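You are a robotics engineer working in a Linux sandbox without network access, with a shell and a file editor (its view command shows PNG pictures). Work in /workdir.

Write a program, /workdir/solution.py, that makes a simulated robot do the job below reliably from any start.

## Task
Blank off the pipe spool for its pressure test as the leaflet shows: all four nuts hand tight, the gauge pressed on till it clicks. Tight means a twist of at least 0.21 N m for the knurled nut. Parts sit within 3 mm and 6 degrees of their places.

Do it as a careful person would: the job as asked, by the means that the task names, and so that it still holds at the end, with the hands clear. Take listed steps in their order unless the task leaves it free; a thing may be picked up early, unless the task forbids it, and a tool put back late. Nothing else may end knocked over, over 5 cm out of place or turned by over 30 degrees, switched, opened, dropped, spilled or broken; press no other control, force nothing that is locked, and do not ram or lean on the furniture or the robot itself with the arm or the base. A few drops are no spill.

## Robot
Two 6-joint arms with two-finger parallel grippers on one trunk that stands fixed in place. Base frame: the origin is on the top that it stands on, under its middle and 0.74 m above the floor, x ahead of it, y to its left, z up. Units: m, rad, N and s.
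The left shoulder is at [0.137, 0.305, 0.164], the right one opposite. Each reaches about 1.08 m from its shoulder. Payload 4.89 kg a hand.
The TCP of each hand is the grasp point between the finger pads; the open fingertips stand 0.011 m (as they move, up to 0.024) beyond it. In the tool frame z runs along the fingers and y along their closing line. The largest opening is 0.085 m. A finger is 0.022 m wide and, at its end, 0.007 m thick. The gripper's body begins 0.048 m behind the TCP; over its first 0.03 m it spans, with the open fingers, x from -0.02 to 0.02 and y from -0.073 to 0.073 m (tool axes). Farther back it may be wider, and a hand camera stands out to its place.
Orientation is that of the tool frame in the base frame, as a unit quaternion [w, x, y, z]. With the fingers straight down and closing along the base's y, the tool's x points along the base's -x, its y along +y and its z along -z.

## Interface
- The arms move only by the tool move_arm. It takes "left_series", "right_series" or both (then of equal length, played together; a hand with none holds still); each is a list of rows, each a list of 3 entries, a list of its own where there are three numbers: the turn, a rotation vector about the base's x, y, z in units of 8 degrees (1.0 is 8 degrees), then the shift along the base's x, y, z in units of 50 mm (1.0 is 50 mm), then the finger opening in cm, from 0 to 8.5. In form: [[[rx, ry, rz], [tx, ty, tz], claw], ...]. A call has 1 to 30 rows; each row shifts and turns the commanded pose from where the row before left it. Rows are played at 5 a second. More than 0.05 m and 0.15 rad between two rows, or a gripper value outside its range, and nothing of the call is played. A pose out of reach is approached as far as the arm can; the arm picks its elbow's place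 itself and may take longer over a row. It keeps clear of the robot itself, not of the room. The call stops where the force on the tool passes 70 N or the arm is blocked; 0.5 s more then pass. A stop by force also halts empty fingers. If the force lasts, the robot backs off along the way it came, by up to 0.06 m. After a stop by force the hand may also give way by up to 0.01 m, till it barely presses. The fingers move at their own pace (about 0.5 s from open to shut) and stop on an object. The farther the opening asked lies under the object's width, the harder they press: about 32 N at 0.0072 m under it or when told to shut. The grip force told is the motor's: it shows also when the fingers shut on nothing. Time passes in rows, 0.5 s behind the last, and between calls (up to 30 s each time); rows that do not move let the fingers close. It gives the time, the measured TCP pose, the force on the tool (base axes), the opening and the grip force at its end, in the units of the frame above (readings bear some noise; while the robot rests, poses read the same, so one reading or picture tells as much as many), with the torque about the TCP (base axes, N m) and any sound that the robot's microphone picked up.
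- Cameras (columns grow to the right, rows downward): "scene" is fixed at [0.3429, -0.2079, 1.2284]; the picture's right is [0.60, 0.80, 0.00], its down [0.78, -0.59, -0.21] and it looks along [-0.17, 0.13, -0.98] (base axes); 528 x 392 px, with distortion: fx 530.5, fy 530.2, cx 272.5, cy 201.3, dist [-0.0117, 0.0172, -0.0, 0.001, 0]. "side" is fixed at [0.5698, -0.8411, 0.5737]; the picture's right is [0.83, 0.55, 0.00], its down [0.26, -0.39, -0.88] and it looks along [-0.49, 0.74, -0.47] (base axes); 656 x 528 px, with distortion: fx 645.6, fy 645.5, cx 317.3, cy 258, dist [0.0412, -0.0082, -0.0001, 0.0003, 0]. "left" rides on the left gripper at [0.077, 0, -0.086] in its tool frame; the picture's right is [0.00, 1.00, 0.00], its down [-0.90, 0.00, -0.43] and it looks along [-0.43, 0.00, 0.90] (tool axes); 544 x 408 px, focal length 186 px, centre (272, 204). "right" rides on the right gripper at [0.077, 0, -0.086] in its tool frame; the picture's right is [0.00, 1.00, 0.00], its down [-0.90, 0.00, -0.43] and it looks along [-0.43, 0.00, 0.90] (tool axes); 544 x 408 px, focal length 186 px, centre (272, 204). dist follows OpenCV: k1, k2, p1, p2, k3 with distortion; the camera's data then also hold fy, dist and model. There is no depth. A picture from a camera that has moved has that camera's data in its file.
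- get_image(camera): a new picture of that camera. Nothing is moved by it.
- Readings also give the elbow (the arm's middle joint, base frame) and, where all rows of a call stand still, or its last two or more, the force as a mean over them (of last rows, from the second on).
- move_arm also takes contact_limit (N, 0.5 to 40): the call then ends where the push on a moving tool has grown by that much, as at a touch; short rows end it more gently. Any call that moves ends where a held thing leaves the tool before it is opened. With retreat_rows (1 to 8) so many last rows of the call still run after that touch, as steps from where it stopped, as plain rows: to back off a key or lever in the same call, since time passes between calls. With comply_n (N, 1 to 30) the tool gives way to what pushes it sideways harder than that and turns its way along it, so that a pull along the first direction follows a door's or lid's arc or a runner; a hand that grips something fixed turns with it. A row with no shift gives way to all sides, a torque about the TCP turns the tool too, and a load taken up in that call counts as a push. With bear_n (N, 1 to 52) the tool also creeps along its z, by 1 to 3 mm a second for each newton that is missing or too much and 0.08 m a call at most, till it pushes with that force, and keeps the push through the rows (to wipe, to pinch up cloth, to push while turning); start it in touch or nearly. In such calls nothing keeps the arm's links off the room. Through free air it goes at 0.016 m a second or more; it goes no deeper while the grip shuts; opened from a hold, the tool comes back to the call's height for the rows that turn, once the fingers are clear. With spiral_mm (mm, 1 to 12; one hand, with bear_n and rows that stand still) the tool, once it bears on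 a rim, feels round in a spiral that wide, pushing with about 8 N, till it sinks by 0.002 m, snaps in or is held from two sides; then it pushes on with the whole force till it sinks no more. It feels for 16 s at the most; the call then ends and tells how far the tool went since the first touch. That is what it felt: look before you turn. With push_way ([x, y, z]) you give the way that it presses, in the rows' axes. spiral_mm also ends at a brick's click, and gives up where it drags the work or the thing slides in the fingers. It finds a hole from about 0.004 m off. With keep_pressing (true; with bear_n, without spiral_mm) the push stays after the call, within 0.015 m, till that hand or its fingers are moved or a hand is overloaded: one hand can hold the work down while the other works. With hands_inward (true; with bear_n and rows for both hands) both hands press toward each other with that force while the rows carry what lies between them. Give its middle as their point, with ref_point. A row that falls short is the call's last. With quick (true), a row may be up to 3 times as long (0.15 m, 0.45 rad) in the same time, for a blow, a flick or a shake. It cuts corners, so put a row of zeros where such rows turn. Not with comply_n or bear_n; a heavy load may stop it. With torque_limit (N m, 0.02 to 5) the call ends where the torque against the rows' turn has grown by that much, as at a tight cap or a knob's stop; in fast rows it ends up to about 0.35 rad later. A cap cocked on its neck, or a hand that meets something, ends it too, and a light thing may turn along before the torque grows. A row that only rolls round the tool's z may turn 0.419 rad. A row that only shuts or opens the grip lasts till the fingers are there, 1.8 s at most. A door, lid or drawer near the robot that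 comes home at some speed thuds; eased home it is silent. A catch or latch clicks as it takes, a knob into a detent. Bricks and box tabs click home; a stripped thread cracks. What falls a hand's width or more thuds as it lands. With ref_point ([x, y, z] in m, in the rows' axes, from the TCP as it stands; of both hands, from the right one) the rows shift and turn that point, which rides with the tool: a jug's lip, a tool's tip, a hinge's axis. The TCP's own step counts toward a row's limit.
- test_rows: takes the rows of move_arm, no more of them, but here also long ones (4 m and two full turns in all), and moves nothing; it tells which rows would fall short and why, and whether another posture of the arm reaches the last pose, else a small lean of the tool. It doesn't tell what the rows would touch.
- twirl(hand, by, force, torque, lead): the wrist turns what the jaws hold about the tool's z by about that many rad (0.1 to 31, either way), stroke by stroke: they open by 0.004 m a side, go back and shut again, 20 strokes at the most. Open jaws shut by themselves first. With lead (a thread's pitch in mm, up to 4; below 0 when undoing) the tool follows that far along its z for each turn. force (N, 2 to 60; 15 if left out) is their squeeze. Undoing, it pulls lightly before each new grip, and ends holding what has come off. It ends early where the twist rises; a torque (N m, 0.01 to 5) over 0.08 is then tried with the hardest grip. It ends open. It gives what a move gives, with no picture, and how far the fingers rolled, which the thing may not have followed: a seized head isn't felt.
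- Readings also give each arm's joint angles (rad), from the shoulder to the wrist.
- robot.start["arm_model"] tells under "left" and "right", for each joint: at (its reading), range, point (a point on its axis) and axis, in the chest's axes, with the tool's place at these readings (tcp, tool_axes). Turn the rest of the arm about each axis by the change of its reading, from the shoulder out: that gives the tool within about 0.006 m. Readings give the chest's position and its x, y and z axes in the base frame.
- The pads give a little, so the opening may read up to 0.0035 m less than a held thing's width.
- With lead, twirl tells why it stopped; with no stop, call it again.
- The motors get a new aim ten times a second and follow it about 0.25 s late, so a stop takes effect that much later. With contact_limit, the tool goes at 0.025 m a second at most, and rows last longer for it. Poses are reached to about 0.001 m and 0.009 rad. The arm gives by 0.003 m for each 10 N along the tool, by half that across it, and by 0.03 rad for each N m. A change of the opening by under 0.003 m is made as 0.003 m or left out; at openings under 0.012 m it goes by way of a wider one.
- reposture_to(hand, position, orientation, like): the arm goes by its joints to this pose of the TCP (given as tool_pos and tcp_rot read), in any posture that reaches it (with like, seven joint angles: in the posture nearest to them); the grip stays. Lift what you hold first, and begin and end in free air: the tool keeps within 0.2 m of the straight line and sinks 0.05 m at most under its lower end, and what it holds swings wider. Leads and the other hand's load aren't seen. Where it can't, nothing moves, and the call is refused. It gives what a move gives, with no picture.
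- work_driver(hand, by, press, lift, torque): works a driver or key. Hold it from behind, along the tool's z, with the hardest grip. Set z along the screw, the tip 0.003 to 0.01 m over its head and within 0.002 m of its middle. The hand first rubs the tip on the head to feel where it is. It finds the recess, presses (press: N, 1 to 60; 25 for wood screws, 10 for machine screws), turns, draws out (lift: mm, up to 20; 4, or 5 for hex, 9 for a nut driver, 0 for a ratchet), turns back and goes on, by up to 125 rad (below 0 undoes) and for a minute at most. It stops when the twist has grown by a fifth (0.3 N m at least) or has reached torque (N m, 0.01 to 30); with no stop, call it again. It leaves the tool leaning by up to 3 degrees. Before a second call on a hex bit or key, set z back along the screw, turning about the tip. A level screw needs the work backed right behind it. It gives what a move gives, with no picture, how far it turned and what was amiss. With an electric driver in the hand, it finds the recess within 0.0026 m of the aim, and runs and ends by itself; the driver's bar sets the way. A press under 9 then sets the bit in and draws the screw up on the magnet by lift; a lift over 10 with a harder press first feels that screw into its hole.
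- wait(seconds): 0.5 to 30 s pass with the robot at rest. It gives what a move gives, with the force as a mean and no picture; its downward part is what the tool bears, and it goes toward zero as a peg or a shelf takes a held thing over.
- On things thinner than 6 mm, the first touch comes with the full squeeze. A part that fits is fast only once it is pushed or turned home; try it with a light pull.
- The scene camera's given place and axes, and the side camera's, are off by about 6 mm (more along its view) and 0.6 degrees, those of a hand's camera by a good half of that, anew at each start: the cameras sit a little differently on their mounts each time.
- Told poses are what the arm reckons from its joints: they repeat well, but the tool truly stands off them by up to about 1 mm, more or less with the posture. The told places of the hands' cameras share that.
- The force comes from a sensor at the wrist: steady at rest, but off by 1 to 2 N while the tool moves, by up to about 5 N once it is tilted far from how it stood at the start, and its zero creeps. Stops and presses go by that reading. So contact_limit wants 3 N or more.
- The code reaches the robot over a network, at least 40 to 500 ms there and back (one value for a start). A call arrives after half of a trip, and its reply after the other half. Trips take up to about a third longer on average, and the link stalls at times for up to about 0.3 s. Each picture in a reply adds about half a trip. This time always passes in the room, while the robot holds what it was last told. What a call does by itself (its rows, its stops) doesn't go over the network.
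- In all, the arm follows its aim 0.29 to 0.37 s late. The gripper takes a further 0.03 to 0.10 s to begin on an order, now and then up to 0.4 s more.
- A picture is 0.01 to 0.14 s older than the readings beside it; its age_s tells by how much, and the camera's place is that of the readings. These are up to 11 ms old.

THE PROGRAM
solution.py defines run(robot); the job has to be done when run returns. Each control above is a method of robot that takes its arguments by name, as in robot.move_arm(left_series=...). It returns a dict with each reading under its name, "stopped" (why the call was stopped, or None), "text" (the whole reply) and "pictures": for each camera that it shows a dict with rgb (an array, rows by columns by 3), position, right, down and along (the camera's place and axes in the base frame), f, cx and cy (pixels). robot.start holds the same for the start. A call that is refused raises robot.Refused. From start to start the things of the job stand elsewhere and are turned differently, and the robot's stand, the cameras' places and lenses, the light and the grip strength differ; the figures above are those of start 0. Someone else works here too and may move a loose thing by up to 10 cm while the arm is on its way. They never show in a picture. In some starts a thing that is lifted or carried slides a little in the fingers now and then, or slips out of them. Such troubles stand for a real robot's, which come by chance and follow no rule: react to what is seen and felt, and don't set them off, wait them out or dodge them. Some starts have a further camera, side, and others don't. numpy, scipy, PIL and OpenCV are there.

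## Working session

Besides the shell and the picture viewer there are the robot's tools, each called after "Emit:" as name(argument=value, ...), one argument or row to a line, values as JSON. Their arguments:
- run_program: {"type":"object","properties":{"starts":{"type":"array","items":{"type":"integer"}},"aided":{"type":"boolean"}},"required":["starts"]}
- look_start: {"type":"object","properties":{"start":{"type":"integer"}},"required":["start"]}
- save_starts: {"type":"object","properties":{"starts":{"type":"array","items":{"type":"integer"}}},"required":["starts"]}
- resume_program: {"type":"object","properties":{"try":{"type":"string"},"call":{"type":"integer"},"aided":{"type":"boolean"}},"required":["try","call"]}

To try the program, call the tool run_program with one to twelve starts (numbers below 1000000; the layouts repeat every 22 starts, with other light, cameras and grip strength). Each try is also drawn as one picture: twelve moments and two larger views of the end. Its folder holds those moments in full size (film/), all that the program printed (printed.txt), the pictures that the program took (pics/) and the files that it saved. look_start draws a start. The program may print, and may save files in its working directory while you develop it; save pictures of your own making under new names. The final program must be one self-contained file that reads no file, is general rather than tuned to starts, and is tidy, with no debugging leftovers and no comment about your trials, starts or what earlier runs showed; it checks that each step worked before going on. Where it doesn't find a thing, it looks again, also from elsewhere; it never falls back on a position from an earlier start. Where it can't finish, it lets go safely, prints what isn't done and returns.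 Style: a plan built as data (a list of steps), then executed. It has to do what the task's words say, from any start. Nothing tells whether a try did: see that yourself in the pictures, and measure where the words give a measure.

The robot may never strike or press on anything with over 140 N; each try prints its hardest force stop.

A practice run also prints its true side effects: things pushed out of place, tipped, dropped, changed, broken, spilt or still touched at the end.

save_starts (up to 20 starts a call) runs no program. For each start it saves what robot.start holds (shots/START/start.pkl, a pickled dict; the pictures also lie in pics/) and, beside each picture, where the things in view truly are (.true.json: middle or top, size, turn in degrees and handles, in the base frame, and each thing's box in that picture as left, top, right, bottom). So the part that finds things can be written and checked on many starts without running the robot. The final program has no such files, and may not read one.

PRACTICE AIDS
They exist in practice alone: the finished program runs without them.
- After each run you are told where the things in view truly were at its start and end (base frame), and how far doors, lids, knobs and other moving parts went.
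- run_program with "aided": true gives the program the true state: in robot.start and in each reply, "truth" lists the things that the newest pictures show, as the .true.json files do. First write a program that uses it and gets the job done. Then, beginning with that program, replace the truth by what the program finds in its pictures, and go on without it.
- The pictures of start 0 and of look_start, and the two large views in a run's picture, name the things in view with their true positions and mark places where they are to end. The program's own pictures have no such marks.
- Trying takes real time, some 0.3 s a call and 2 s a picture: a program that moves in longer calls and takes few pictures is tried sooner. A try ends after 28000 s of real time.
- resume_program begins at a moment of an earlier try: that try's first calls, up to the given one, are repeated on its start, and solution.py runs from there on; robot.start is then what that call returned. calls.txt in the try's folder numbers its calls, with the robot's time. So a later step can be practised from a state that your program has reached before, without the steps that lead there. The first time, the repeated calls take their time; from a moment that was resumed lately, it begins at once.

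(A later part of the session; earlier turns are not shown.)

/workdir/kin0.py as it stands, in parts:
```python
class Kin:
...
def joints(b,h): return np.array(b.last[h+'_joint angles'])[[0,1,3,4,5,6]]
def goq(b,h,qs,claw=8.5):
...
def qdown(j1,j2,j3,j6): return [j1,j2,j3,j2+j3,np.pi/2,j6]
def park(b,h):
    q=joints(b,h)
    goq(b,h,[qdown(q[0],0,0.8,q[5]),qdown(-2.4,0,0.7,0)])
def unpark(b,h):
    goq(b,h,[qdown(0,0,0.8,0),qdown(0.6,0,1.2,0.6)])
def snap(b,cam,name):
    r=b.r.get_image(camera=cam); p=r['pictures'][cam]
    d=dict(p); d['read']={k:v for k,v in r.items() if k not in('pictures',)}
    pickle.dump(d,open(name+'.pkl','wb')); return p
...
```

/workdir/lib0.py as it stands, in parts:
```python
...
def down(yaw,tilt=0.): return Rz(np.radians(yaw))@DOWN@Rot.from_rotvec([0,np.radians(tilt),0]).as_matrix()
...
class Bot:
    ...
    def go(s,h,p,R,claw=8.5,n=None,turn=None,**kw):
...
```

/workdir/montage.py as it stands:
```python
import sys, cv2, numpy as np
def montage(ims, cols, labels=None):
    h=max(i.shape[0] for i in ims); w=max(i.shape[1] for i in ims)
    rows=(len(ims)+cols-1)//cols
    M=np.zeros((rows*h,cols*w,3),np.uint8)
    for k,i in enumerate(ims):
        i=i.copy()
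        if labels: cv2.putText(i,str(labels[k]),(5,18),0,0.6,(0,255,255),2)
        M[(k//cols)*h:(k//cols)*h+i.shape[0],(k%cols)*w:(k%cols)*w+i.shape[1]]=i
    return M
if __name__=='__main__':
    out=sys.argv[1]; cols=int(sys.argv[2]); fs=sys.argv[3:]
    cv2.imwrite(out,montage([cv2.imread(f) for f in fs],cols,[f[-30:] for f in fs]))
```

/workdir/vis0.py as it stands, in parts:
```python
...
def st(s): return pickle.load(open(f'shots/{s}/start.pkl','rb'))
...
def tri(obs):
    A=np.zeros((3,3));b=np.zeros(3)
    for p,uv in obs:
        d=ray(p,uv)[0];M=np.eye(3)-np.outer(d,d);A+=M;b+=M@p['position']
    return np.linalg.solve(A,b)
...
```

View /workdir/v/a.png

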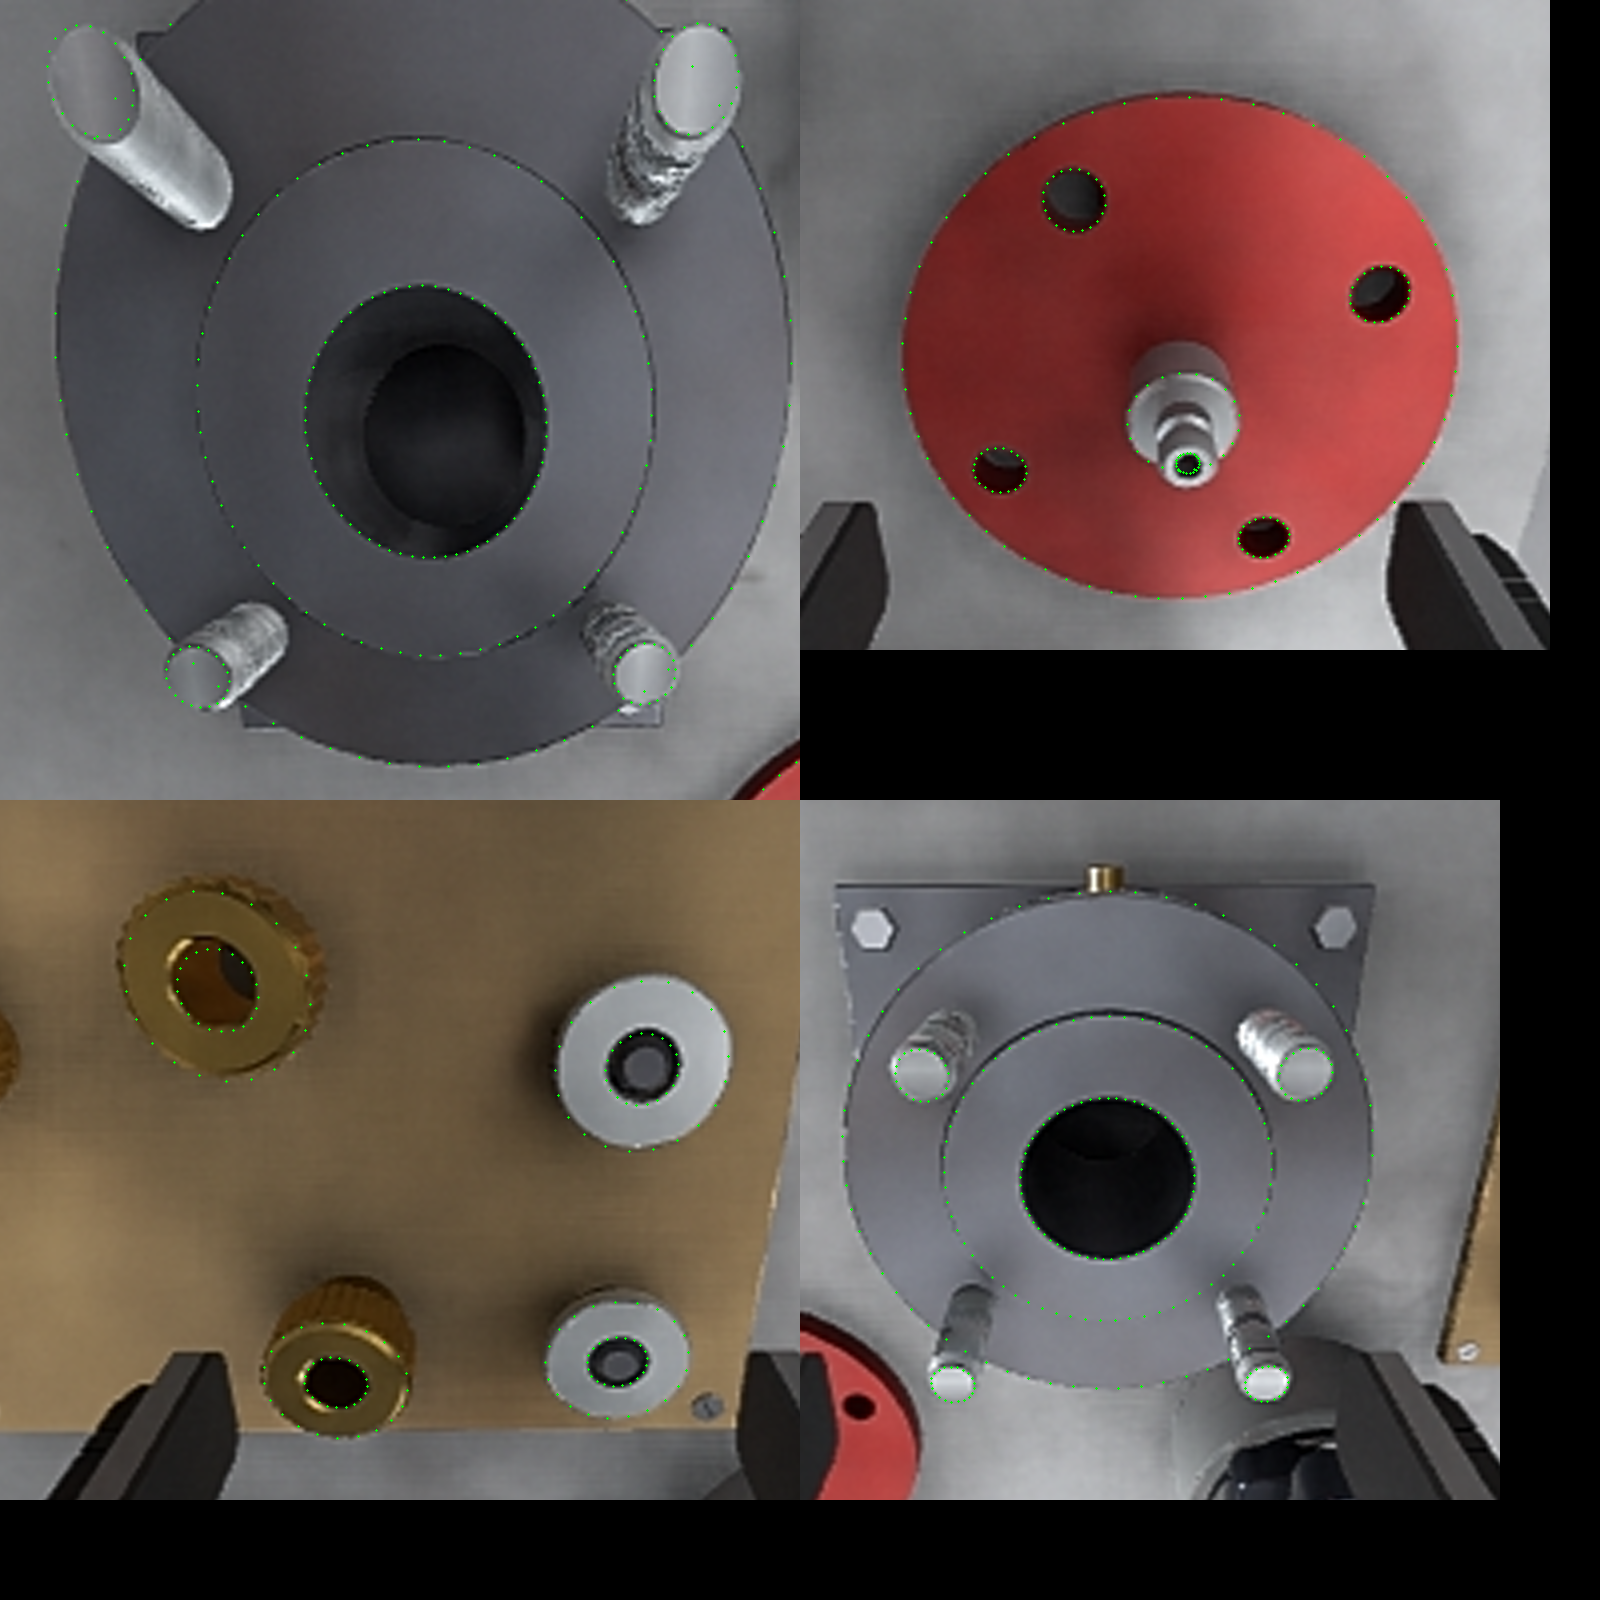

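```bash
cd /workdir; cat > e.py <<'E'
def extra(r): return [l for l in r['text'].split('\n')[17:] if l and not l.startswith('chest') and 'joints allow' not in l]
def show(b,h,tag=''):
    r=b.last; print(tag,r['clock'],r[h+'_tool_pos'],r[h+'_tcp_rot'],'F',r[h+'_ft_force'],'T',r[h+'_ft_torque'],'gap',r[h+'_finger_gap'],r[h+'_grip_force'],r['stopped'],extra(r))
def mv(b,h,rows,tag='',**kw):
    b.last=b.r.move_arm(**{h+'_series':rows},**kw); show(b,h,tag)
def row(d,claw,rv=(0,0,0)): return [[float(x)/np.radians(8) for x in rv],[float(x)/0.05 for x in d],claw]
def tr(b,n): return [(t['centre'],t['yaw'],t['tilt']) for t in b.last['truth'] if n in t['name']]
def run(robot):
    b=Bot(robot); b.k={h:Kin(robot.start,h) for h in ('left','right')}
    T=robot.start['truth']
    def th(n,i=0): return [t for t in T if n in t['name']][i]
    h,o='right','left'
    park(b,o)
    q=joints(b,h); goq(b,h,[qdown(q[0],0,1.2,q[5]),qdown(0.6,0,1.2,0.6)])
    b.go(h,(0.2,0.1,0.25),down(0))
    for i in range(3): mv(b,h,[row((0,0,0),8.5)],'zero')
    for i in range(4): mv(b,h,[row((0.0003,0,0),8.5)],'tiny')
    for i in range(4): mv(b,h,[row((0.002,0,0),8.5),row((0,0,0),8.5)],'2mm')
    for i in range(2):
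        mv(b,h,[row((0.02,0,0),8.5)],'20mm');b.last=robot.wait(seconds=1);show(b,h,'wait')
        mv(b,h,[row((-0.02,0,0),8.5)],'-20mm');b.last=robot.wait(seconds=1);show(b,h,'wait')
    g=np.array(th('gasket')['centre']); sp=np.array([0.15,0.08])
    off=np.array([0,-0.0325])
    b.go(h,(*(g[:2]+off),0.2),down(0),3.4)
    b.go(h,(*(g[:2]+off),0.06),down(0),3.4);snap(b,h,'g0')
    b.go(h,(*(g[:2]+off),0.0385),down(0),3.4,contact_limit=5);show(b,h)
    mv(b,h,[row((0,0,0),1.6)],'close');snap(b,h,'g1');snap(b,'side','gs1')
    b.go(h,(*(g[:2]+off),0.17),down(0),1.6);show(b,h);snap(b,h,'g2');print(tr(b,'gasket'))
    b.go(h,(*(sp+off),0.17),down(0),1.6);snap(b,h,'g3');print(tr(b,'gasket'))
    b.go(h,(*(sp+off),0.115),down(0),1.6,contact_limit=5);show(b,h)
    b.go(h,(*(sp+off),0.100),down(0),1.6,n=8,contact_limit=4);show(b,h);snap(b,h,'g4');print(tr(b,'gasket'))
    mv(b,h,[row((0,0,0.001),3.0)],'open')
    b.go(h,(*(sp+off),0.18),down(0),3.0);snap(b,h,'g5');print(tr(b,'gasket'))
    c=np.array(th('cover')['centre']); cy=th('cover')['yaw']
    y=90+((cy+45)%90-45)
    b.go(h,(0.12,0.2,0.18),down(y),5)
    b.go(h,(c[0],c[1],0.18),down(y),5)
    b.go(h,(c[0],c[1],0.038),down(y),5,contact_limit=5);show(b,h)
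    mv(b,h,[row((0,0,0),0)],'close');snap(b,h,'c1');snap(b,'side','cs1')
    b.go(h,(c[0],c[1],0.16),down(y),0);show(b,h);snap(b,h,'c2');print(tr(b,'cover'))
    b.go(h,(*sp,0.16),down(90),0);snap(b,h,'c3');print(tr(b,'cover'))
    b.go(h,(*sp,0.11),down(90),0,n=10,contact_limit=8);show(b,h);snap(b,h,'c4');print(tr(b,'cover'))
    mv(b,h,[row((0,0,0),5.0)],'open')
    b.go(h,(*sp,0.2),down(90),5.0);snap(b,h,'c5');print(tr(b,'cover'),tr(b,'gasket'))
    b.go(h,(0.3,0,0.38),down(60))
    park(b,h); unpark(b,o)
    b.go(o,(0.2,0,0.3),down(-90))
E
cat lib0.py kin0.py e.py > solution.py
```

```text
(no output)
```

Emit:
run_program(
  starts=[13],
  aided=true,
)

```text
start 13: the program ran to its end; ended at 138 s after 63 calls; force stops 0; side effects: none; picture: runs/007_start13/film.png
truly, at the start (base frame, m): fibre gasket middle [0.22, 0.293, 0.018], turned -92.0 degrees; test cover middle [0.001, 0.221, 0.023], turned -108.0 degrees; thick washer middle [0.073, -0.087, 0.021], turned -90.0 degrees; thick washer middle [0.073, -0.149, 0.021], turned -90.0 degrees; thick washer middle [0.074, -0.212, 0.021], turned -87.0 degrees; thick washer middle [0.073, -0.273, 0.021], turned -90.0 degrees; knurled nut middle [0.13, -0.089, 0.02], turned -95.0 degrees; knurled nut middle [0.141, -0.164, 0.02], turned -95.0 degrees; knurled nut middle [0.186, -0.242, 0.02], turned -73.0 degrees; knurled nut middle [0.133, -0.24, 0.02], turned -88.0 degrees; pressure gauge middle [0.199, -0.15, 0.059], turned -90.0 degrees; leaflet middle [0.432, 0.193, 0.133], turned -93.0 degrees
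truly, at the end (base frame, m): fibre gasket middle [0.15, 0.08, 0.083], turned -92.0 degrees; test cover middle [0.15, 0.08, 0.107], turned -90.0 degrees; thick washer middle [0.073, -0.087, 0.021], turned -90.0 degrees; thick washer middle [0.073, -0.149, 0.021], turned -90.0 degrees; thick washer middle [0.074, -0.212, 0.021], turned -87.0 degrees; thick washer middle [0.073, -0.273, 0.021], turned -90.0 degrees; knurled nut middle [0.13, -0.089, 0.02], turned -95.0 degrees; knurled nut middle [0.141, -0.164, 0.02], turned -95.0 degrees; knurled nut middle [0.186, -0.242, 0.02], turned -73.0 degrees; knurled nut middle [0.133, -0.24, 0.02], turned -88.0 degrees; pressure gauge middle [0.199, -0.15, 0.059], turned -90.0 degrees; leaflet middle [0.432, 0.193, 0.133], turned -93.0 degrees
e ['right_joint angles: [1.454, 0.553, 0.0, 1.695, 2.251, 1.571, 0.197]', 'right_elbow: [0.0791, -0.197, 0.5262]', 'head pan, tilt: [0.469, 1.227]']
go right [0.001 0.221 0.16 ] err [ 0.0004 -0.0002 -0.0007] 0.0004 None [1.452, 0.407, 0.0, 1.564, 1.972, 1.571, 0.195] [0.6, -0.4, -5.3] 91.8
 91.8 [0.0014, 0.2208, 0.1593] [0.0, -0.588, 0.809, 0.0] F [0.6, -0.4, -5.3] T [0.06, 0.06, 0.01] gap 0.0241 42.8 None ['head pan, tilt: [0.469, 1.227]']
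[([0.001, 0.221, 0.144], -108.0, 0)]
go right [0.15 0.08 0.16] err [ 0.0003  0.0003 -0.0001] 0.0093 None [1.124, 0.106, 0.0, 1.953, 2.054, 1.569, -0.44] [0.1, -0.8, -5.0] 94.5
[([0.15, 0.08, 0.145], -90.0, 0)]
go right [0.15 0.08 0.11] err [0.0002 0.     0.0123] 0.0028 stopped in row 10 (right hand): the force on the tool changed by as much as was asked; the commanded pose now lies on the row's line, as far along as the tool got [1.126, 0.155, 0.0, 2.011, 2.164, 1.571, -0.445] [-0.1, -0.2, -2.4] 98.0
 98.0 [0.1502, 0.08, 0.1223] [-0.001, -0.707, 0.707, -0.001] F [-0.1, -0.2, -2.4] T [0.07, 0.05, 0.02] gap 0.0241 43.0 stopped in row 10 (right hand): the force on the tool changed by as much as was asked; the commanded pose now lies on the row's line, as far along as the tool got ['head pan, tilt: [0.469, 1.227]', "stopped in row 10 (right hand): the force on the tool changed by as much as was asked; the commanded pose now lies on the row's line, as far along as the tool got"]
[([0.15, 0.08, 0.107], -90.0, 0)]
open 100.0 [0.1501, 0.08, 0.1223] [0.0, -0.707, 0.707, -0.001] F [-0.3, -0.4, 0.2] T [0.07, -0.05, 0.01] gap 0.0504 0.1 None ['right_joint angles: [1.126, 0.155, 0.0, 2.011, 2.164, 1.573, -0.445]', 'right_elbow: [0.082, -0.3581, 0.584]', 'head pan, tilt: [0.469, 1.227]']
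go right [0.15 0.08 0.2 ] err [ 0.     -0.0002  0.0006] 0.0028 None [1.127, 0.061, 0.0, 1.89, 1.953, 1.573, -0.445] [0.2, -0.5, -0.3] 101.5
[([0.15, 0.08, 0.107], -90.0, 0)] [([0.15, 0.08, 0.083], -92.0, 0)]
go right [0.3  0.   0.38] err [-0.0004 -0.0001 -0.0001] 0.0053 None [0.771, -0.063, 0.0, 1.548, 1.489, 1.569, -0.279] [-0.4, 0.0, -0.4] 104.3
goq right [-0.005 -0.003  0.003 -0.002 -0.005 -0.009] None 121.3 ["right joints allow a turn about the tool's z of: [2.967, -2.967]", '']
goq left [ 0.     0.    -0.001 -0.003  0.002  0.002] None 134.0 ["left joints allow a turn about the tool's z of: [3.665, -2.443]", '']
go left [0.2 0.  0.3] err [ 0.     -0.0002 -0.0004] 0.004 None [0.942, -0.157, 0.0, 1.836, 1.676, 1.574, -0.625] [0.3, -0.1, 0.5] 137.6
```

```bash
cd /workdir; sed -e "s/'right_joint.*elbow[^']*', //" -e 's/; the commanded.*got//' runs/007_start13/printed.txt | cut -c1-200 | sed -n 3,44p; python3 - <<'E'
import pickle,cv2
from montage import montage
L=lambda n: pickle.load(open(f'runs/007_start13/{n}.pkl','rb'))['rgb'][:,:,::-1]
ns=['g1','g3','g4','g5','c1','c3','c4','c5']
cv2.imwrite('v/a.png',montage([L(n) for n in ns]+[cv2.resize(L('gs1')[300:500,230:500],None,fx=2,fy=2)],3,ns+['s']))
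E
```

```text
go right [0.2  0.1  0.25] err [ 0.0003 -0.0002 -0.0001] 0.0045 None [1.058, 0.098, 0.0, 1.717, 1.813, 1.574, 1.058] [0.6, -0.9, -0.4] 24.6
zero 26.0 [0.2004, 0.0999, 0.2502] [0.001, 0.0, 1.0, 0.0] F [0.7, -0.5, -0.3] T [0.08, 0.11, 0.02] gap 0.0853 0.1 None ['head pan, tilt: [0.469, 1.227]']
zero 27.2 [0.2004, 0.0999, 0.2502] [0.001, 0.0, 1.0, 0.0] F [0.7, -0.9, -0.2] T [0.13, 0.11, 0.03] gap 0.0853 0.1 None ['head pan, tilt: [0.469, 1.227]']
zero 28.5 [0.2004, 0.0999, 0.2502] [0.001, 0.0, 1.0, 0.0] F [1.0, -0.7, -0.1] T [0.11, 0.15, 0.03] gap 0.0853 0.0 None ['head pan, tilt: [0.469, 1.227]']
tiny 29.8 [0.2004, 0.0999, 0.2502] [0.001, 0.0, 1.0, 0.0] F [0.5, -0.6, -0.1] T [0.09, 0.08, 0.01] gap 0.0853 0.0 None ['head pan, tilt: [0.469, 1.227]']
tiny 31.1 [0.2012, 0.1003, 0.2502] [0.001, 0.0, 1.0, 0.0] F [0.1, -1.0, 0.0] T [0.16, 0.01, 0.01] gap 0.0853 0.1 None ['head pan, tilt: [0.469, 1.227]']
tiny 32.4 [0.2012, 0.1003, 0.2501] [0.001, 0.0, 1.0, 0.0] F [0.5, -0.5, 0.2] T [0.08, 0.07, 0.01] gap 0.0853 0.1 None ['head pan, tilt: [0.469, 1.227]']
tiny 33.6 [0.2012, 0.1003, 0.2501] [0.001, 0.0, 1.0, 0.0] F [0.1, -0.4, 0.2] T [0.06, 0.02, 0.01] gap 0.0853 0.1 None ['head pan, tilt: [0.469, 1.227]']
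2mm 35.1 [0.2036, 0.1002, 0.2502] [0.001, 0.0, 1.0, 0.0] F [0.1, -0.4, 0.1] T [0.07, 0.02, 0.01] gap 0.0853 0.0 None ['head pan, tilt: [0.469, 1.227]']
2mm 36.5 [0.2054, 0.1003, 0.2502] [0.001, 0.0, 1.0, 0.0] F [0.1, -1.2, -0.1] T [0.18, 0.03, 0.01] gap 0.0853 0.1 None ['head pan, tilt: [0.469, 1.227]']
2mm 38.0 [0.2077, 0.1002, 0.25] [0.001, 0.0, 1.0, 0.0] F [-0.3, -0.9, -0.3] T [0.13, -0.05, 0.01] gap 0.0853 0.1 None ['head pan, tilt: [0.469, 1.227]']
2mm 39.5 [0.2092, 0.0999, 0.2498] [0.001, 0.0, 1.0, 0.0] F [-0.2, -1.1, -0.2] T [0.16, -0.03, 0.02] gap 0.0853 0.0 None ['head pan, tilt: [0.469, 1.227]']
20mm 40.8 [0.2291, 0.1003, 0.2501] [0.0, 0.0, 1.0, 0.0] F [0.1, 0.0, 0.1] T [-0.01, 0.02, 0.02] gap 0.0853 0.1 None ['head pan, tilt: [0.469, 1.227]']
wait 42.7 [0.2291, 0.1003, 0.2501] [0.001, 0.0, 1.0, 0.0] F [0.1, -0.1, 0.4] T [0.02, 0.01, 0.0] gap 0.0853 0.0 None ['head pan, tilt: [0.469, 1.227]']
-20mm 43.9 [0.2097, 0.0994, 0.25] [0.001, 0.0, 1.0, 0.0] F [0.4, 0.0, -0.9] T [0.01, 0.06, 0.01] gap 0.0853 0.0 None ['head pan, tilt: [0.469, 1.227]']
wait 45.8 [0.2098, 0.0995, 0.2502] [0.001, 0.0, 1.0, 0.0] F [0.4, -0.2, -1.2] T [0.05, 0.06, 0.01] gap 0.0853 0.0 None ['head pan, tilt: [0.469, 1.227]']
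20mm 47.2 [0.2297, 0.0997, 0.2502] [0.0, 0.0, 1.0, 0.0] F [-0.4, -0.5, -0.5] T [0.06, -0.06, 0.01] gap 0.0853 0.1 None ['head pan, tilt: [0.469, 1.227]']
wait 49.1 [0.2295, 0.0998, 0.2502] [0.001, 0.0, 1.0, 0.0] F [-0.7, -0.6, -0.4] T [0.08, -0.09, 0.01] gap 0.0853 0.1 None ['head pan, tilt: [0.469, 1.227]']
-20mm 50.3 [0.2098, 0.1001, 0.25] [0.001, 0.0, 1.0, 0.0] F [-0.1, -0.7, -0.5] T [0.11, -0.02, 0.02] gap 0.0853 0.0 None ['head pan, tilt: [0.469, 1.227]']
wait 52.2 [0.2099, 0.1001, 0.2501] [0.001, 0.0, 1.0, 0.0] F [0.3, -0.7, -0.6] T [0.12, 0.04, 0.01] gap 0.0853 0.1 None ['head pan, tilt: [0.469, 1.227]']
go right [0.22   0.2605 0.2   ] err [-0.0005 -0.0003 -0.0002] 0.002 None [1.147, 0.504, 0.0, 1.309, 1.812, 1.569, 1.147] [0.1, -0.7, -0.8] 54.1
go right [0.22   0.2605 0.06  ] err [-0.0002  0.0003  0.0001] 0.0045 None [1.147, 0.634, 0.0, 1.485, 2.122, 1.567, 1.147] [0.5, -0.8, -0.3] 56.0
go right [0.22   0.2605 0.0385] err [-0.0001  0.0001 -0.0001] 0.0063 None [1.148, 0.663, 0.0, 1.497, 2.155, 1.574, 1.148] [0.9, -1.1, 0.9] 58.5
 58.5 [0.2199, 0.2606, 0.0384] [0.001, 0.0, 1.0, -0.003] F [0.9, -1.1, 0.9] T [0.17, 0.14, 0.0] gap 0.0346 0.0 None ['head pan, tilt: [0.469, 1.227]']
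close 60.0 [0.2199, 0.2606, 0.0385] [0.001, 0.0, 1.0, -0.003] F [0.2, -0.6, 0.8] T [0.09, 0.03, 0.0] gap 0.0209 21.5 None ['head pan, tilt: [0.469, 1.227]']
go right [0.22   0.2605 0.17  ] err [-0.0004  0.0002  0.0007] 0.0045 None [1.147, 0.524, 0.0, 1.358, 1.883, 1.567, 1.147] [0.5, 0.1, -0.7] 62.9
 62.9 [0.2196, 0.2607, 0.1707] [-0.001, 0.0, 1.0, 0.002] F [0.5, 0.1, -0.7] T [0.0, 0.06, -0.02] gap 0.0209 20.7 None ['head pan, tilt: [0.469, 1.227]']
[([0.22, 0.293, 0.15], -93.0, 1)]
go right [0.15   0.0475 0.17  ] err [ 0.0011 -0.0001 -0.0004] 0.002 None [1.094, 0.017, 0.0, 2.023, 2.04, 1.573, 1.094] [1.0, 0.5, -0.7] 65.7
[([0.151, 0.08, 0.148], -92.0, 1)]
go right [0.15   0.0475 0.115 ] err [-0.0002  0.0002  0.    ] 0.0028 None [1.098, 0.094, 0.0, 2.105, 2.197, 1.574, 1.098] [0.3, -0.4, -0.4] 69.5
 69.5 [0.1498, 0.0477, 0.115] [0.001, 0.0, 1.0, -0.001] F [0.3, -0.4, -0.4] T [0.07, 0.05, 0.0] gap 0.0209 20.7 None ['head pan, tilt: [0.469, 1.227]']
go right [0.15   0.0475 0.1   ] err [-0.0003  0.0004  0.0048] 0.0028 stopped in row 8 (right hand): the force on the tool changed by as much as was asked [1.098, 0.112, 0.0, 2.117, 2.229, 1.573, 1.098
 72.0 [0.1497, 0.0479, 0.1048] [0.001, 0.0, 1.0, -0.001] F [-0.4, -0.1, 0.4] T [0.07, -0.07, 0.01] gap 0.0209 20.2 stopped in row 8 (right hand): the force on the tool changed by as much as was asked"
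[([0.15, 0.08, 0.084], -92.0, 1)]
open 74.0 [0.1497, 0.0478, 0.1059] [0.001, 0.0, 1.0, -0.001] F [-0.4, -0.8, -0.5] T [0.13, -0.07, 0.01] gap 0.0299 0.0 None ['head pan, tilt: [0.469, 1.227]']
go right [0.15   0.0475 0.18  ] err [-0.0008 -0.0008 -0.0008] 0.0057 None [1.093, 0.002, 0.0, 2.011, 2.014, 1.564, 1.093] [0.4, 0.0, -0.6] 75.5
[([0.15, 0.08, 0.083], -92.0, 0)]
go right [0.12 0.2  0.18] err [0.0006 0.0002 0.0001] 0.0055 None [1.257, 0.346, 0.0, 1.593, 1.936, 1.573, 0.0] [0.5, -0.6, -0.2] 79.0
go right [0.001 0.221 0.18 ] err [-0.0002 -0.0003  0.0007] 0.0047 None [1.454, 0.387, 0.0, 1.534, 1.925, 1.573, 0.199] [0.7, -0.2, -0.3] 80.8
go right [0.001 0.221 0.038] err [-0.0002  0.0004  0.0002] 0.0045 None [1.454, 0.553, 0.0, 1.695, 2.251, 1.571, 0.197] [0.9, -0.3, 0.1] 87.5
 87.5 [0.0008, 0.2214, 0.0382] [0.001, -0.588, 0.809, 0.002] F [0.9, -0.3, 0.1] T [0.06, 0.13, 0.02] gap 0.05 0.1 None ['head pan, tilt: [0.469, 1.227]']
```

View /workdir/v/a.png

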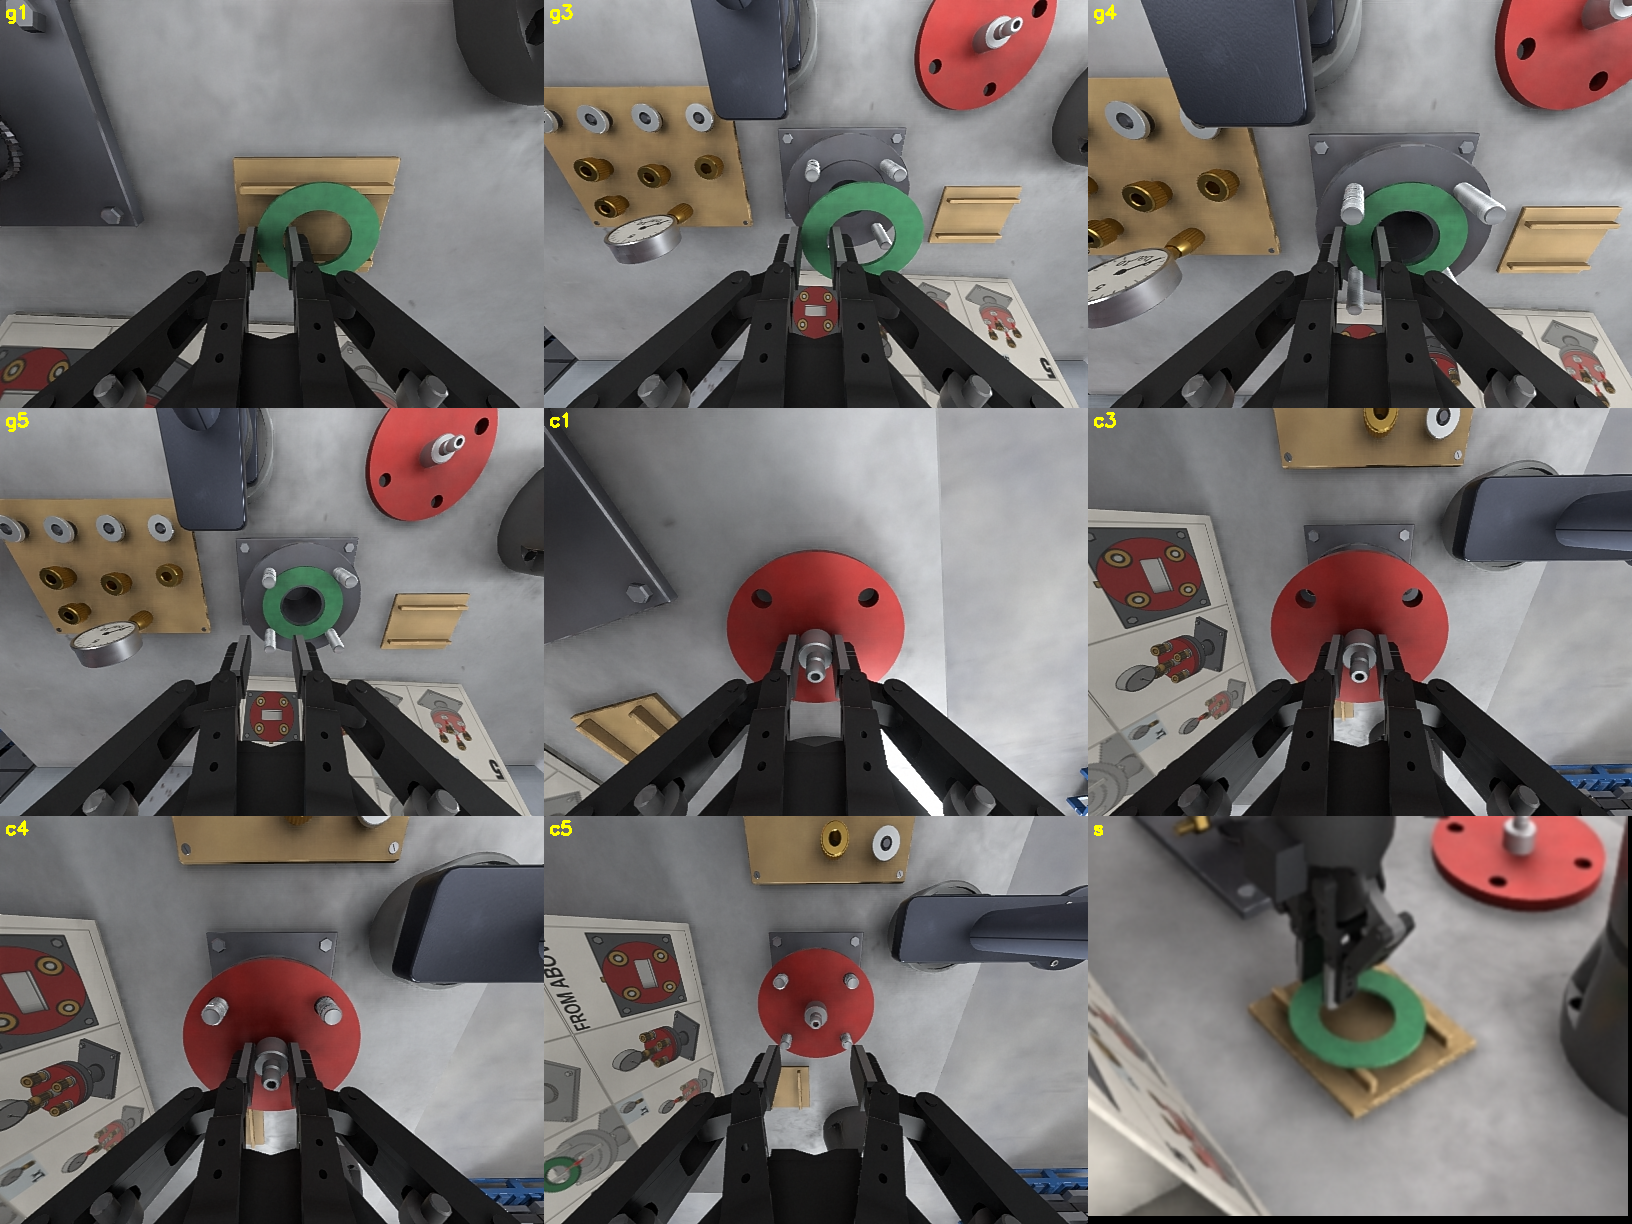

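```bash
cd /workdir; python3 - <<'E'
s=open('e.py').read(); open('help0.py','w').write(s[:s.index('def run')].replace("'joints allow' not in l","not any(w in l for w in ('joints allow','angles','elbow','head pan','stopped in'))").replace("r['stopped'],extra","(r['stopped'] or '')[:90],extra"))
from vis0 import *
from ba0 import L
g3,g4,g5,c5=[L(n,'007_start13') for n in ('g3','g4','g5','c5')]
print(tri([(g3,(785-544,119)),(g4,(1312-1088,126)),(g5,(245,529-408)),(c5,(893-544,932-816))]))
print(tri([(g3,(722-544,119)),(g4,(1203-1088,126)),(g5,(180,530-408)),(c5,(903-544,896-816))]))
E
cat > e.py <<'E'
def run(robot):
    b=Bot(robot)
    h='left'
    snap(b,h,'w');T=b.last['truth']
    def th(n): return [t for t in T if n in t['name']]
    sp=np.array([0.15,0.08]); st=[sp+0.035355*np.array(s) for s in ((1,1),(-1,-1),(1,-1),(-1,1))]
    for i,w in enumerate(th('washer')):
        c=w['centre']; y=-90
        b.go(h,(c[0],c[1],0.16),down(y),4.2)
        b.go(h,(c[0],c[1],0.06),down(y),4.2)
        b.go(h,(c[0],c[1],0.040),down(y),4.2,contact_limit=5)
        mv(b,h,[row((0,0,0),2.4)],'close')
        b.go(h,(c[0],c[1],0.16),down(y),2.4)
        b.go(h,(0.15,-0.05,0.17),down(y),2.4)
        b.go(h,(*st[i],0.17),down(y),2.4)
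        b.go(h,(*st[i],0.146),down(y),2.4)
        if i==0: snap(b,h,'w1')
        b.go(h,(*st[i],0.115),down(y),2.4,n=10,contact_limit=4);show(b,h)
        mv(b,h,[row((0,0,0.001),3.8)],'open')
        b.go(h,(*st[i],0.17),down(y),3.8)
        b.go(h,(0.15,-0.05,0.17),down(y),3.8)
    snap(b,h,'w2');print(tr(b,'washer'))
    c=th('nut')[0]['centre']; y=-90; i=0
    b.go(h,(c[0],c[1],0.16),down(y),4.2)
    b.go(h,(c[0],c[1],0.06),down(y),4.2)
    b.go(h,(c[0],c[1],0.040),down(y),4.2,contact_limit=5)
    mv(b,h,[row((0,0,0),2.4)],'close')
    b.go(h,(c[0],c[1],0.17),down(y),2.4)
    b.go(h,(*st[i],0.17),down(y),2.4)
    b.go(h,(*st[i],0.152),down(y),2.4);snap(b,h,'n1');print(tr(b,'nut'))
    b.go(h,(*st[i],0.13),down(y),2.4,n=10,contact_limit=4);show(b,h);snap(b,h,'n2');print(tr(b,'nut'))
    for k in range(5):
        b.last=robot.twirl(hand=h,by=[2,6.28,12,20,20][k],lead=1.5,torque=0.3);show(b,h,'twirl');snap(b,h,f'n3{k}');print(tr(b,'nut')[0])
E
cat lib0.py kin0.py help0.py e.py > solution.py
```

```text
[0.07617806 0.0149663  0.07218205]
[ 0.0772363  -0.02595957  0.09990205]
```

Emit:
resume_program(
  try="runs/007_start13",
  call=63,
  aided=true,
)

```text
start 13: the program ran to its end; ended at 431 s after 71 calls; force stops 0; side effects: none; picture: runs/008_start13/film.png
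truly, at the start (base frame, m): fibre gasket middle [0.22, 0.293, 0.018], turned -92.0 degrees; test cover middle [0.001, 0.221, 0.023], turned -108.0 degrees; thick washer middle [0.073, -0.087, 0.021], turned -90.0 degrees; thick washer middle [0.073, -0.149, 0.021], turned -90.0 degrees; thick washer middle [0.074, -0.212, 0.021], turned -87.0 degrees; thick washer middle [0.073, -0.273, 0.021], turned -90.0 degrees; knurled nut middle [0.13, -0.089, 0.02], turned -95.0 degrees; knurled nut middle [0.141, -0.164, 0.02], turned -95.0 degrees; knurled nut middle [0.186, -0.242, 0.02], turned -73.0 degrees; knurled nut middle [0.133, -0.24, 0.02], turned -88.0 degrees; pressure gauge middle [0.199, -0.15, 0.059], turned -90.0 degrees; leaflet middle [0.432, 0.193, 0.133], turned -93.0 degrees
truly, at the end (base frame, m): fibre gasket middle [0.15, 0.08, 0.083], turned -92.0 degrees; test cover middle [0.15, 0.08, 0.107], turned -90.0 degrees; thick washer middle [0.186, 0.115, 0.098], turned -90.0 degrees; thick washer middle [0.114, 0.045, 0.099], turned -90.0 degrees; thick washer middle [0.185, 0.044, 0.099], turned -87.0 degrees; thick washer middle [0.114, 0.115, 0.099], turned -90.0 degrees; knurled nut middle [0.185, 0.115, 0.113], turned -123.0 degrees; knurled nut middle [0.141, -0.164, 0.02], turned -95.0 degrees; knurled nut middle [0.186, -0.242, 0.02], turned -73.0 degrees; knurled nut middle [0.133, -0.24, 0.02], turned -88.0 degrees; pressure gauge middle [0.199, -0.15, 0.059], turned -90.0 degrees; leaflet middle [0.432, 0.193, 0.133], turned -93.0 degrees
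2.386, 1.573, -0.4] [0.2, -0.2, 0.9] 233.3
close 234.7 [0.1297, -0.0887, 0.0403] [-0.001, 0.706, 0.708, 0.001] F [0.0, 0.1, 1.0] T [0.02, 0.02, 0.03] gap 0.0295 25.5  []
go left [ 0.13  -0.089  0.17 ] err [ 0.0011  0.     -0.0007] 0.0032 None [1.169, 0.108, 0.0, 1.927, 2.035, 1.573, -0.401] [-0.1, 0.0, -0.7] 236.4
go left [0.1854 0.1154 0.17  ] err [-0.0011  0.0002 -0.0003] 0.0045 None [0.761, -0.398, 0.0, 2.346, 1.948, 1.567, -0.81] [-0.3, -0.5, -0.7] 238.6
go left [0.1854 0.1154 0.152 ] err [0.0007 0.0002 0.0002] 0.0045 None [0.756, -0.374, 0.0, 2.381, 2.009, 1.567, -0.813] [-0.2, -0.1, 0.1] 239.9
[([0.186, 0.115, 0.132], -96.0, 1), ([0.141, -0.164, 0.02], -95.0, 0), ([0.186, -0.242, 0.02], -73.0, 0), ([0.133, -0.24, 0.02], -88.0, 0)]
go left [0.1854 0.1154 0.13  ] err [0.0004 0.0001 0.0136] 0.0063 stopped in row 6 (left hand): the force on the tool changed by as much as was asked; the commanded pose now lies on the row's line, as far along as the tool got [0.761, -0.354, 0.0, 2.391, 2.032, 1.571, -0.81] [-0.4, 0.6, 1.2] 242.6
 242.6 [0.1858, 0.1155, 0.1436] [-0.003, 0.707, 0.707, -0.001] F [-0.4, 0.6, 1.2] T [-0.01, -0.01, 0.05] gap 0.0295 25.7 stopped in row 6 (left hand): the force on the tool changed by as much as was asked; the c []
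[([0.185, 0.115, 0.123], -96.0, 0), ([0.141, -0.164, 0.02], -95.0, 0), ([0.186, -0.242, 0.02], -73.0, 0), ([0.133, -0.24, 0.02], -88.0, 0)]
twirl 259.9 [0.1856, 0.1155, 0.1432] [-0.003, 0.951, 0.309, -0.001] F [0.0, -0.1, 0.7] T [0.03, 0.0, 0.04] gap 0.0446 0.0  ['fingers rolled: 2.007', 'strokes: 3']
([0.185, 0.115, 0.123], 150.0, 0)
twirl 289.2 [0.1858, 0.1157, 0.1416] [0.0, 0.949, 0.314, 0.005] F [-0.4, -0.3, 0.5] T [0.06, -0.06, 0.04] gap 0.0446 0.0  ['fingers rolled: 6.283', 'strokes: 3']
([0.185, 0.115, 0.121], 150.0, 0)
twirl 342.1 [0.1853, 0.1153, 0.1375] [0.001, 0.827, 0.562, 0.004] F [-0.3, 0.1, 0.3] T [0.01, -0.09, 0.03] gap 0.0443 0.0  ['fingers rolled: 12.008', 'strokes: 5']
([0.185, 0.115, 0.118], 179.0, 0)
twirl 407.2 [0.1857, 0.1153, 0.1333] [-0.004, 0.995, -0.097, 0.004] F [-0.3, -0.3, 0.5] T [0.04, -0.06, 0.04] gap 0.0443 0.1  ['fingers rolled: 17.104', 'strokes: 6']
([0.185, 0.115, 0.113], -86.0, 0)
twirl 430.1 [0.1857, 0.1152, 0.1332] [0.0, 0.4, 0.916, 0.0] F [-0.6, 0.0, -0.1] T [0.03, -0.09, 0.02] gap 0.0443 0.0 the twist at the wrist rose to the torque asked for ['fingers rolled: 0.401', 'strokes: 2', 'stopped: the twist at the wrist rose to the torque asked for']
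([0.185, 0.115, 0.113], -123.0, 0)
```

```bash
cd /workdir; grep -v '^go' runs/008_start13/printed.txt | cut -c1-220 | head -14; python3 - <<'E'
import pickle,cv2
from montage import montage
L=lambda n: pickle.load(open(f'runs/008_start13/{n}.pkl','rb'))['rgb'][:,:,::-1]
ns=['w1','w2','n1','n2','n30','n34']
cv2.imwrite('v/a.png',montage([cv2.resize(L(n)[120:320,160:380],None,fx=2.5,fy=2.5,interpolation=cv2.INTER_CUBIC) for n in ns],3,ns+['s']))
E
```

```text
close 145.4 [0.0734, -0.0868, 0.0402] [0.002, 0.707, 0.707, 0.002] F [-0.2, -0.1, 1.0] T [0.02, -0.04, 0.03] gap 0.0299 24.7  []
 155.4 [0.1859, 0.1155, 0.1197] [0.002, 0.705, 0.71, -0.001] F [-0.1, -0.2, 1.9] T [0.03, 0.0, 0.02] gap 0.0299 25.4 stopped in row 10 (left hand): the force on the tool changed by as much as was asked; the  []
open 157.3 [0.1858, 0.1154, 0.1207] [0.002, 0.705, 0.71, -0.001] F [-0.1, 0.2, 0.7] T [-0.01, -0.02, 0.02] gap 0.0382 0.0  []
close 167.4 [0.0729, -0.1486, 0.0399] [0.001, 0.705, 0.71, -0.002] F [0.0, -0.1, 0.6] T [0.02, 0.01, 0.04] gap 0.0299 25.4  []
 177.4 [0.1143, 0.0446, 0.1196] [0.0, 0.707, 0.707, 0.0] F [0.0, 0.2, 1.7] T [-0.02, -0.02, 0.06] gap 0.0299 25.2 stopped in row 10 (left hand): the force on the tool changed by as much as was asked; the  []
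open 179.4 [0.1144, 0.0444, 0.1205] [0.0, 0.707, 0.707, -0.001] F [-0.1, 0.1, 0.5] T [-0.01, -0.02, 0.06] gap 0.0382 0.3  []
close 189.5 [0.0738, -0.2112, 0.0403] [0.001, 0.707, 0.707, -0.001] F [0.3, 0.5, 0.8] T [-0.08, 0.04, 0.01] gap 0.0299 25.4  []
 199.2 [0.1858, 0.0445, 0.1197] [0.001, 0.707, 0.707, 0.001] F [-0.5, 1.0, 1.0] T [0.0, -0.01, 0.04] gap 0.0299 24.7 stopped in row 10 (left hand): the force on the tool changed by as much as was asked; the  []
open 201.2 [0.1857, 0.0446, 0.1208] [0.001, 0.707, 0.707, 0.001] F [0.0, 0.5, 0.6] T [-0.04, -0.01, 0.03] gap 0.0382 0.1  []
close 211.8 [0.0729, -0.2727, 0.0395] [0.0, 0.71, 0.705, -0.002] F [0.1, 0.2, 0.8] T [-0.03, -0.01, 0.04] gap 0.0299 25.4  []
 222.0 [0.1142, 0.1149, 0.1197] [-0.001, 0.707, 0.708, 0.001] F [0.2, 0.2, 1.1] T [0.02, 0.02, 0.04] gap 0.0299 25.3 stopped in row 10 (left hand): the force on the tool changed by as much as was asked; the  []
open 223.9 [0.1145, 0.115, 0.1207] [-0.001, 0.707, 0.708, 0.001] F [0.0, -0.3, 0.5] T [0.07, 0.0, 0.04] gap 0.0389 0.1  []
[([0.186, 0.115, 0.099], -89.0, 0), ([0.114, 0.044, 0.099], -90.0, 0), ([0.185, 0.044, 0.099], -87.0, 0), ([0.114, 0.115, 0.099], -90.0, 0)]
close 234.7 [0.1297, -0.0887, 0.0403] [-0.001, 0.706, 0.708, 0.001] F [0.0, 0.1, 1.0] T [0.02, 0.02, 0.03] gap 0.0295 25.5  []
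```

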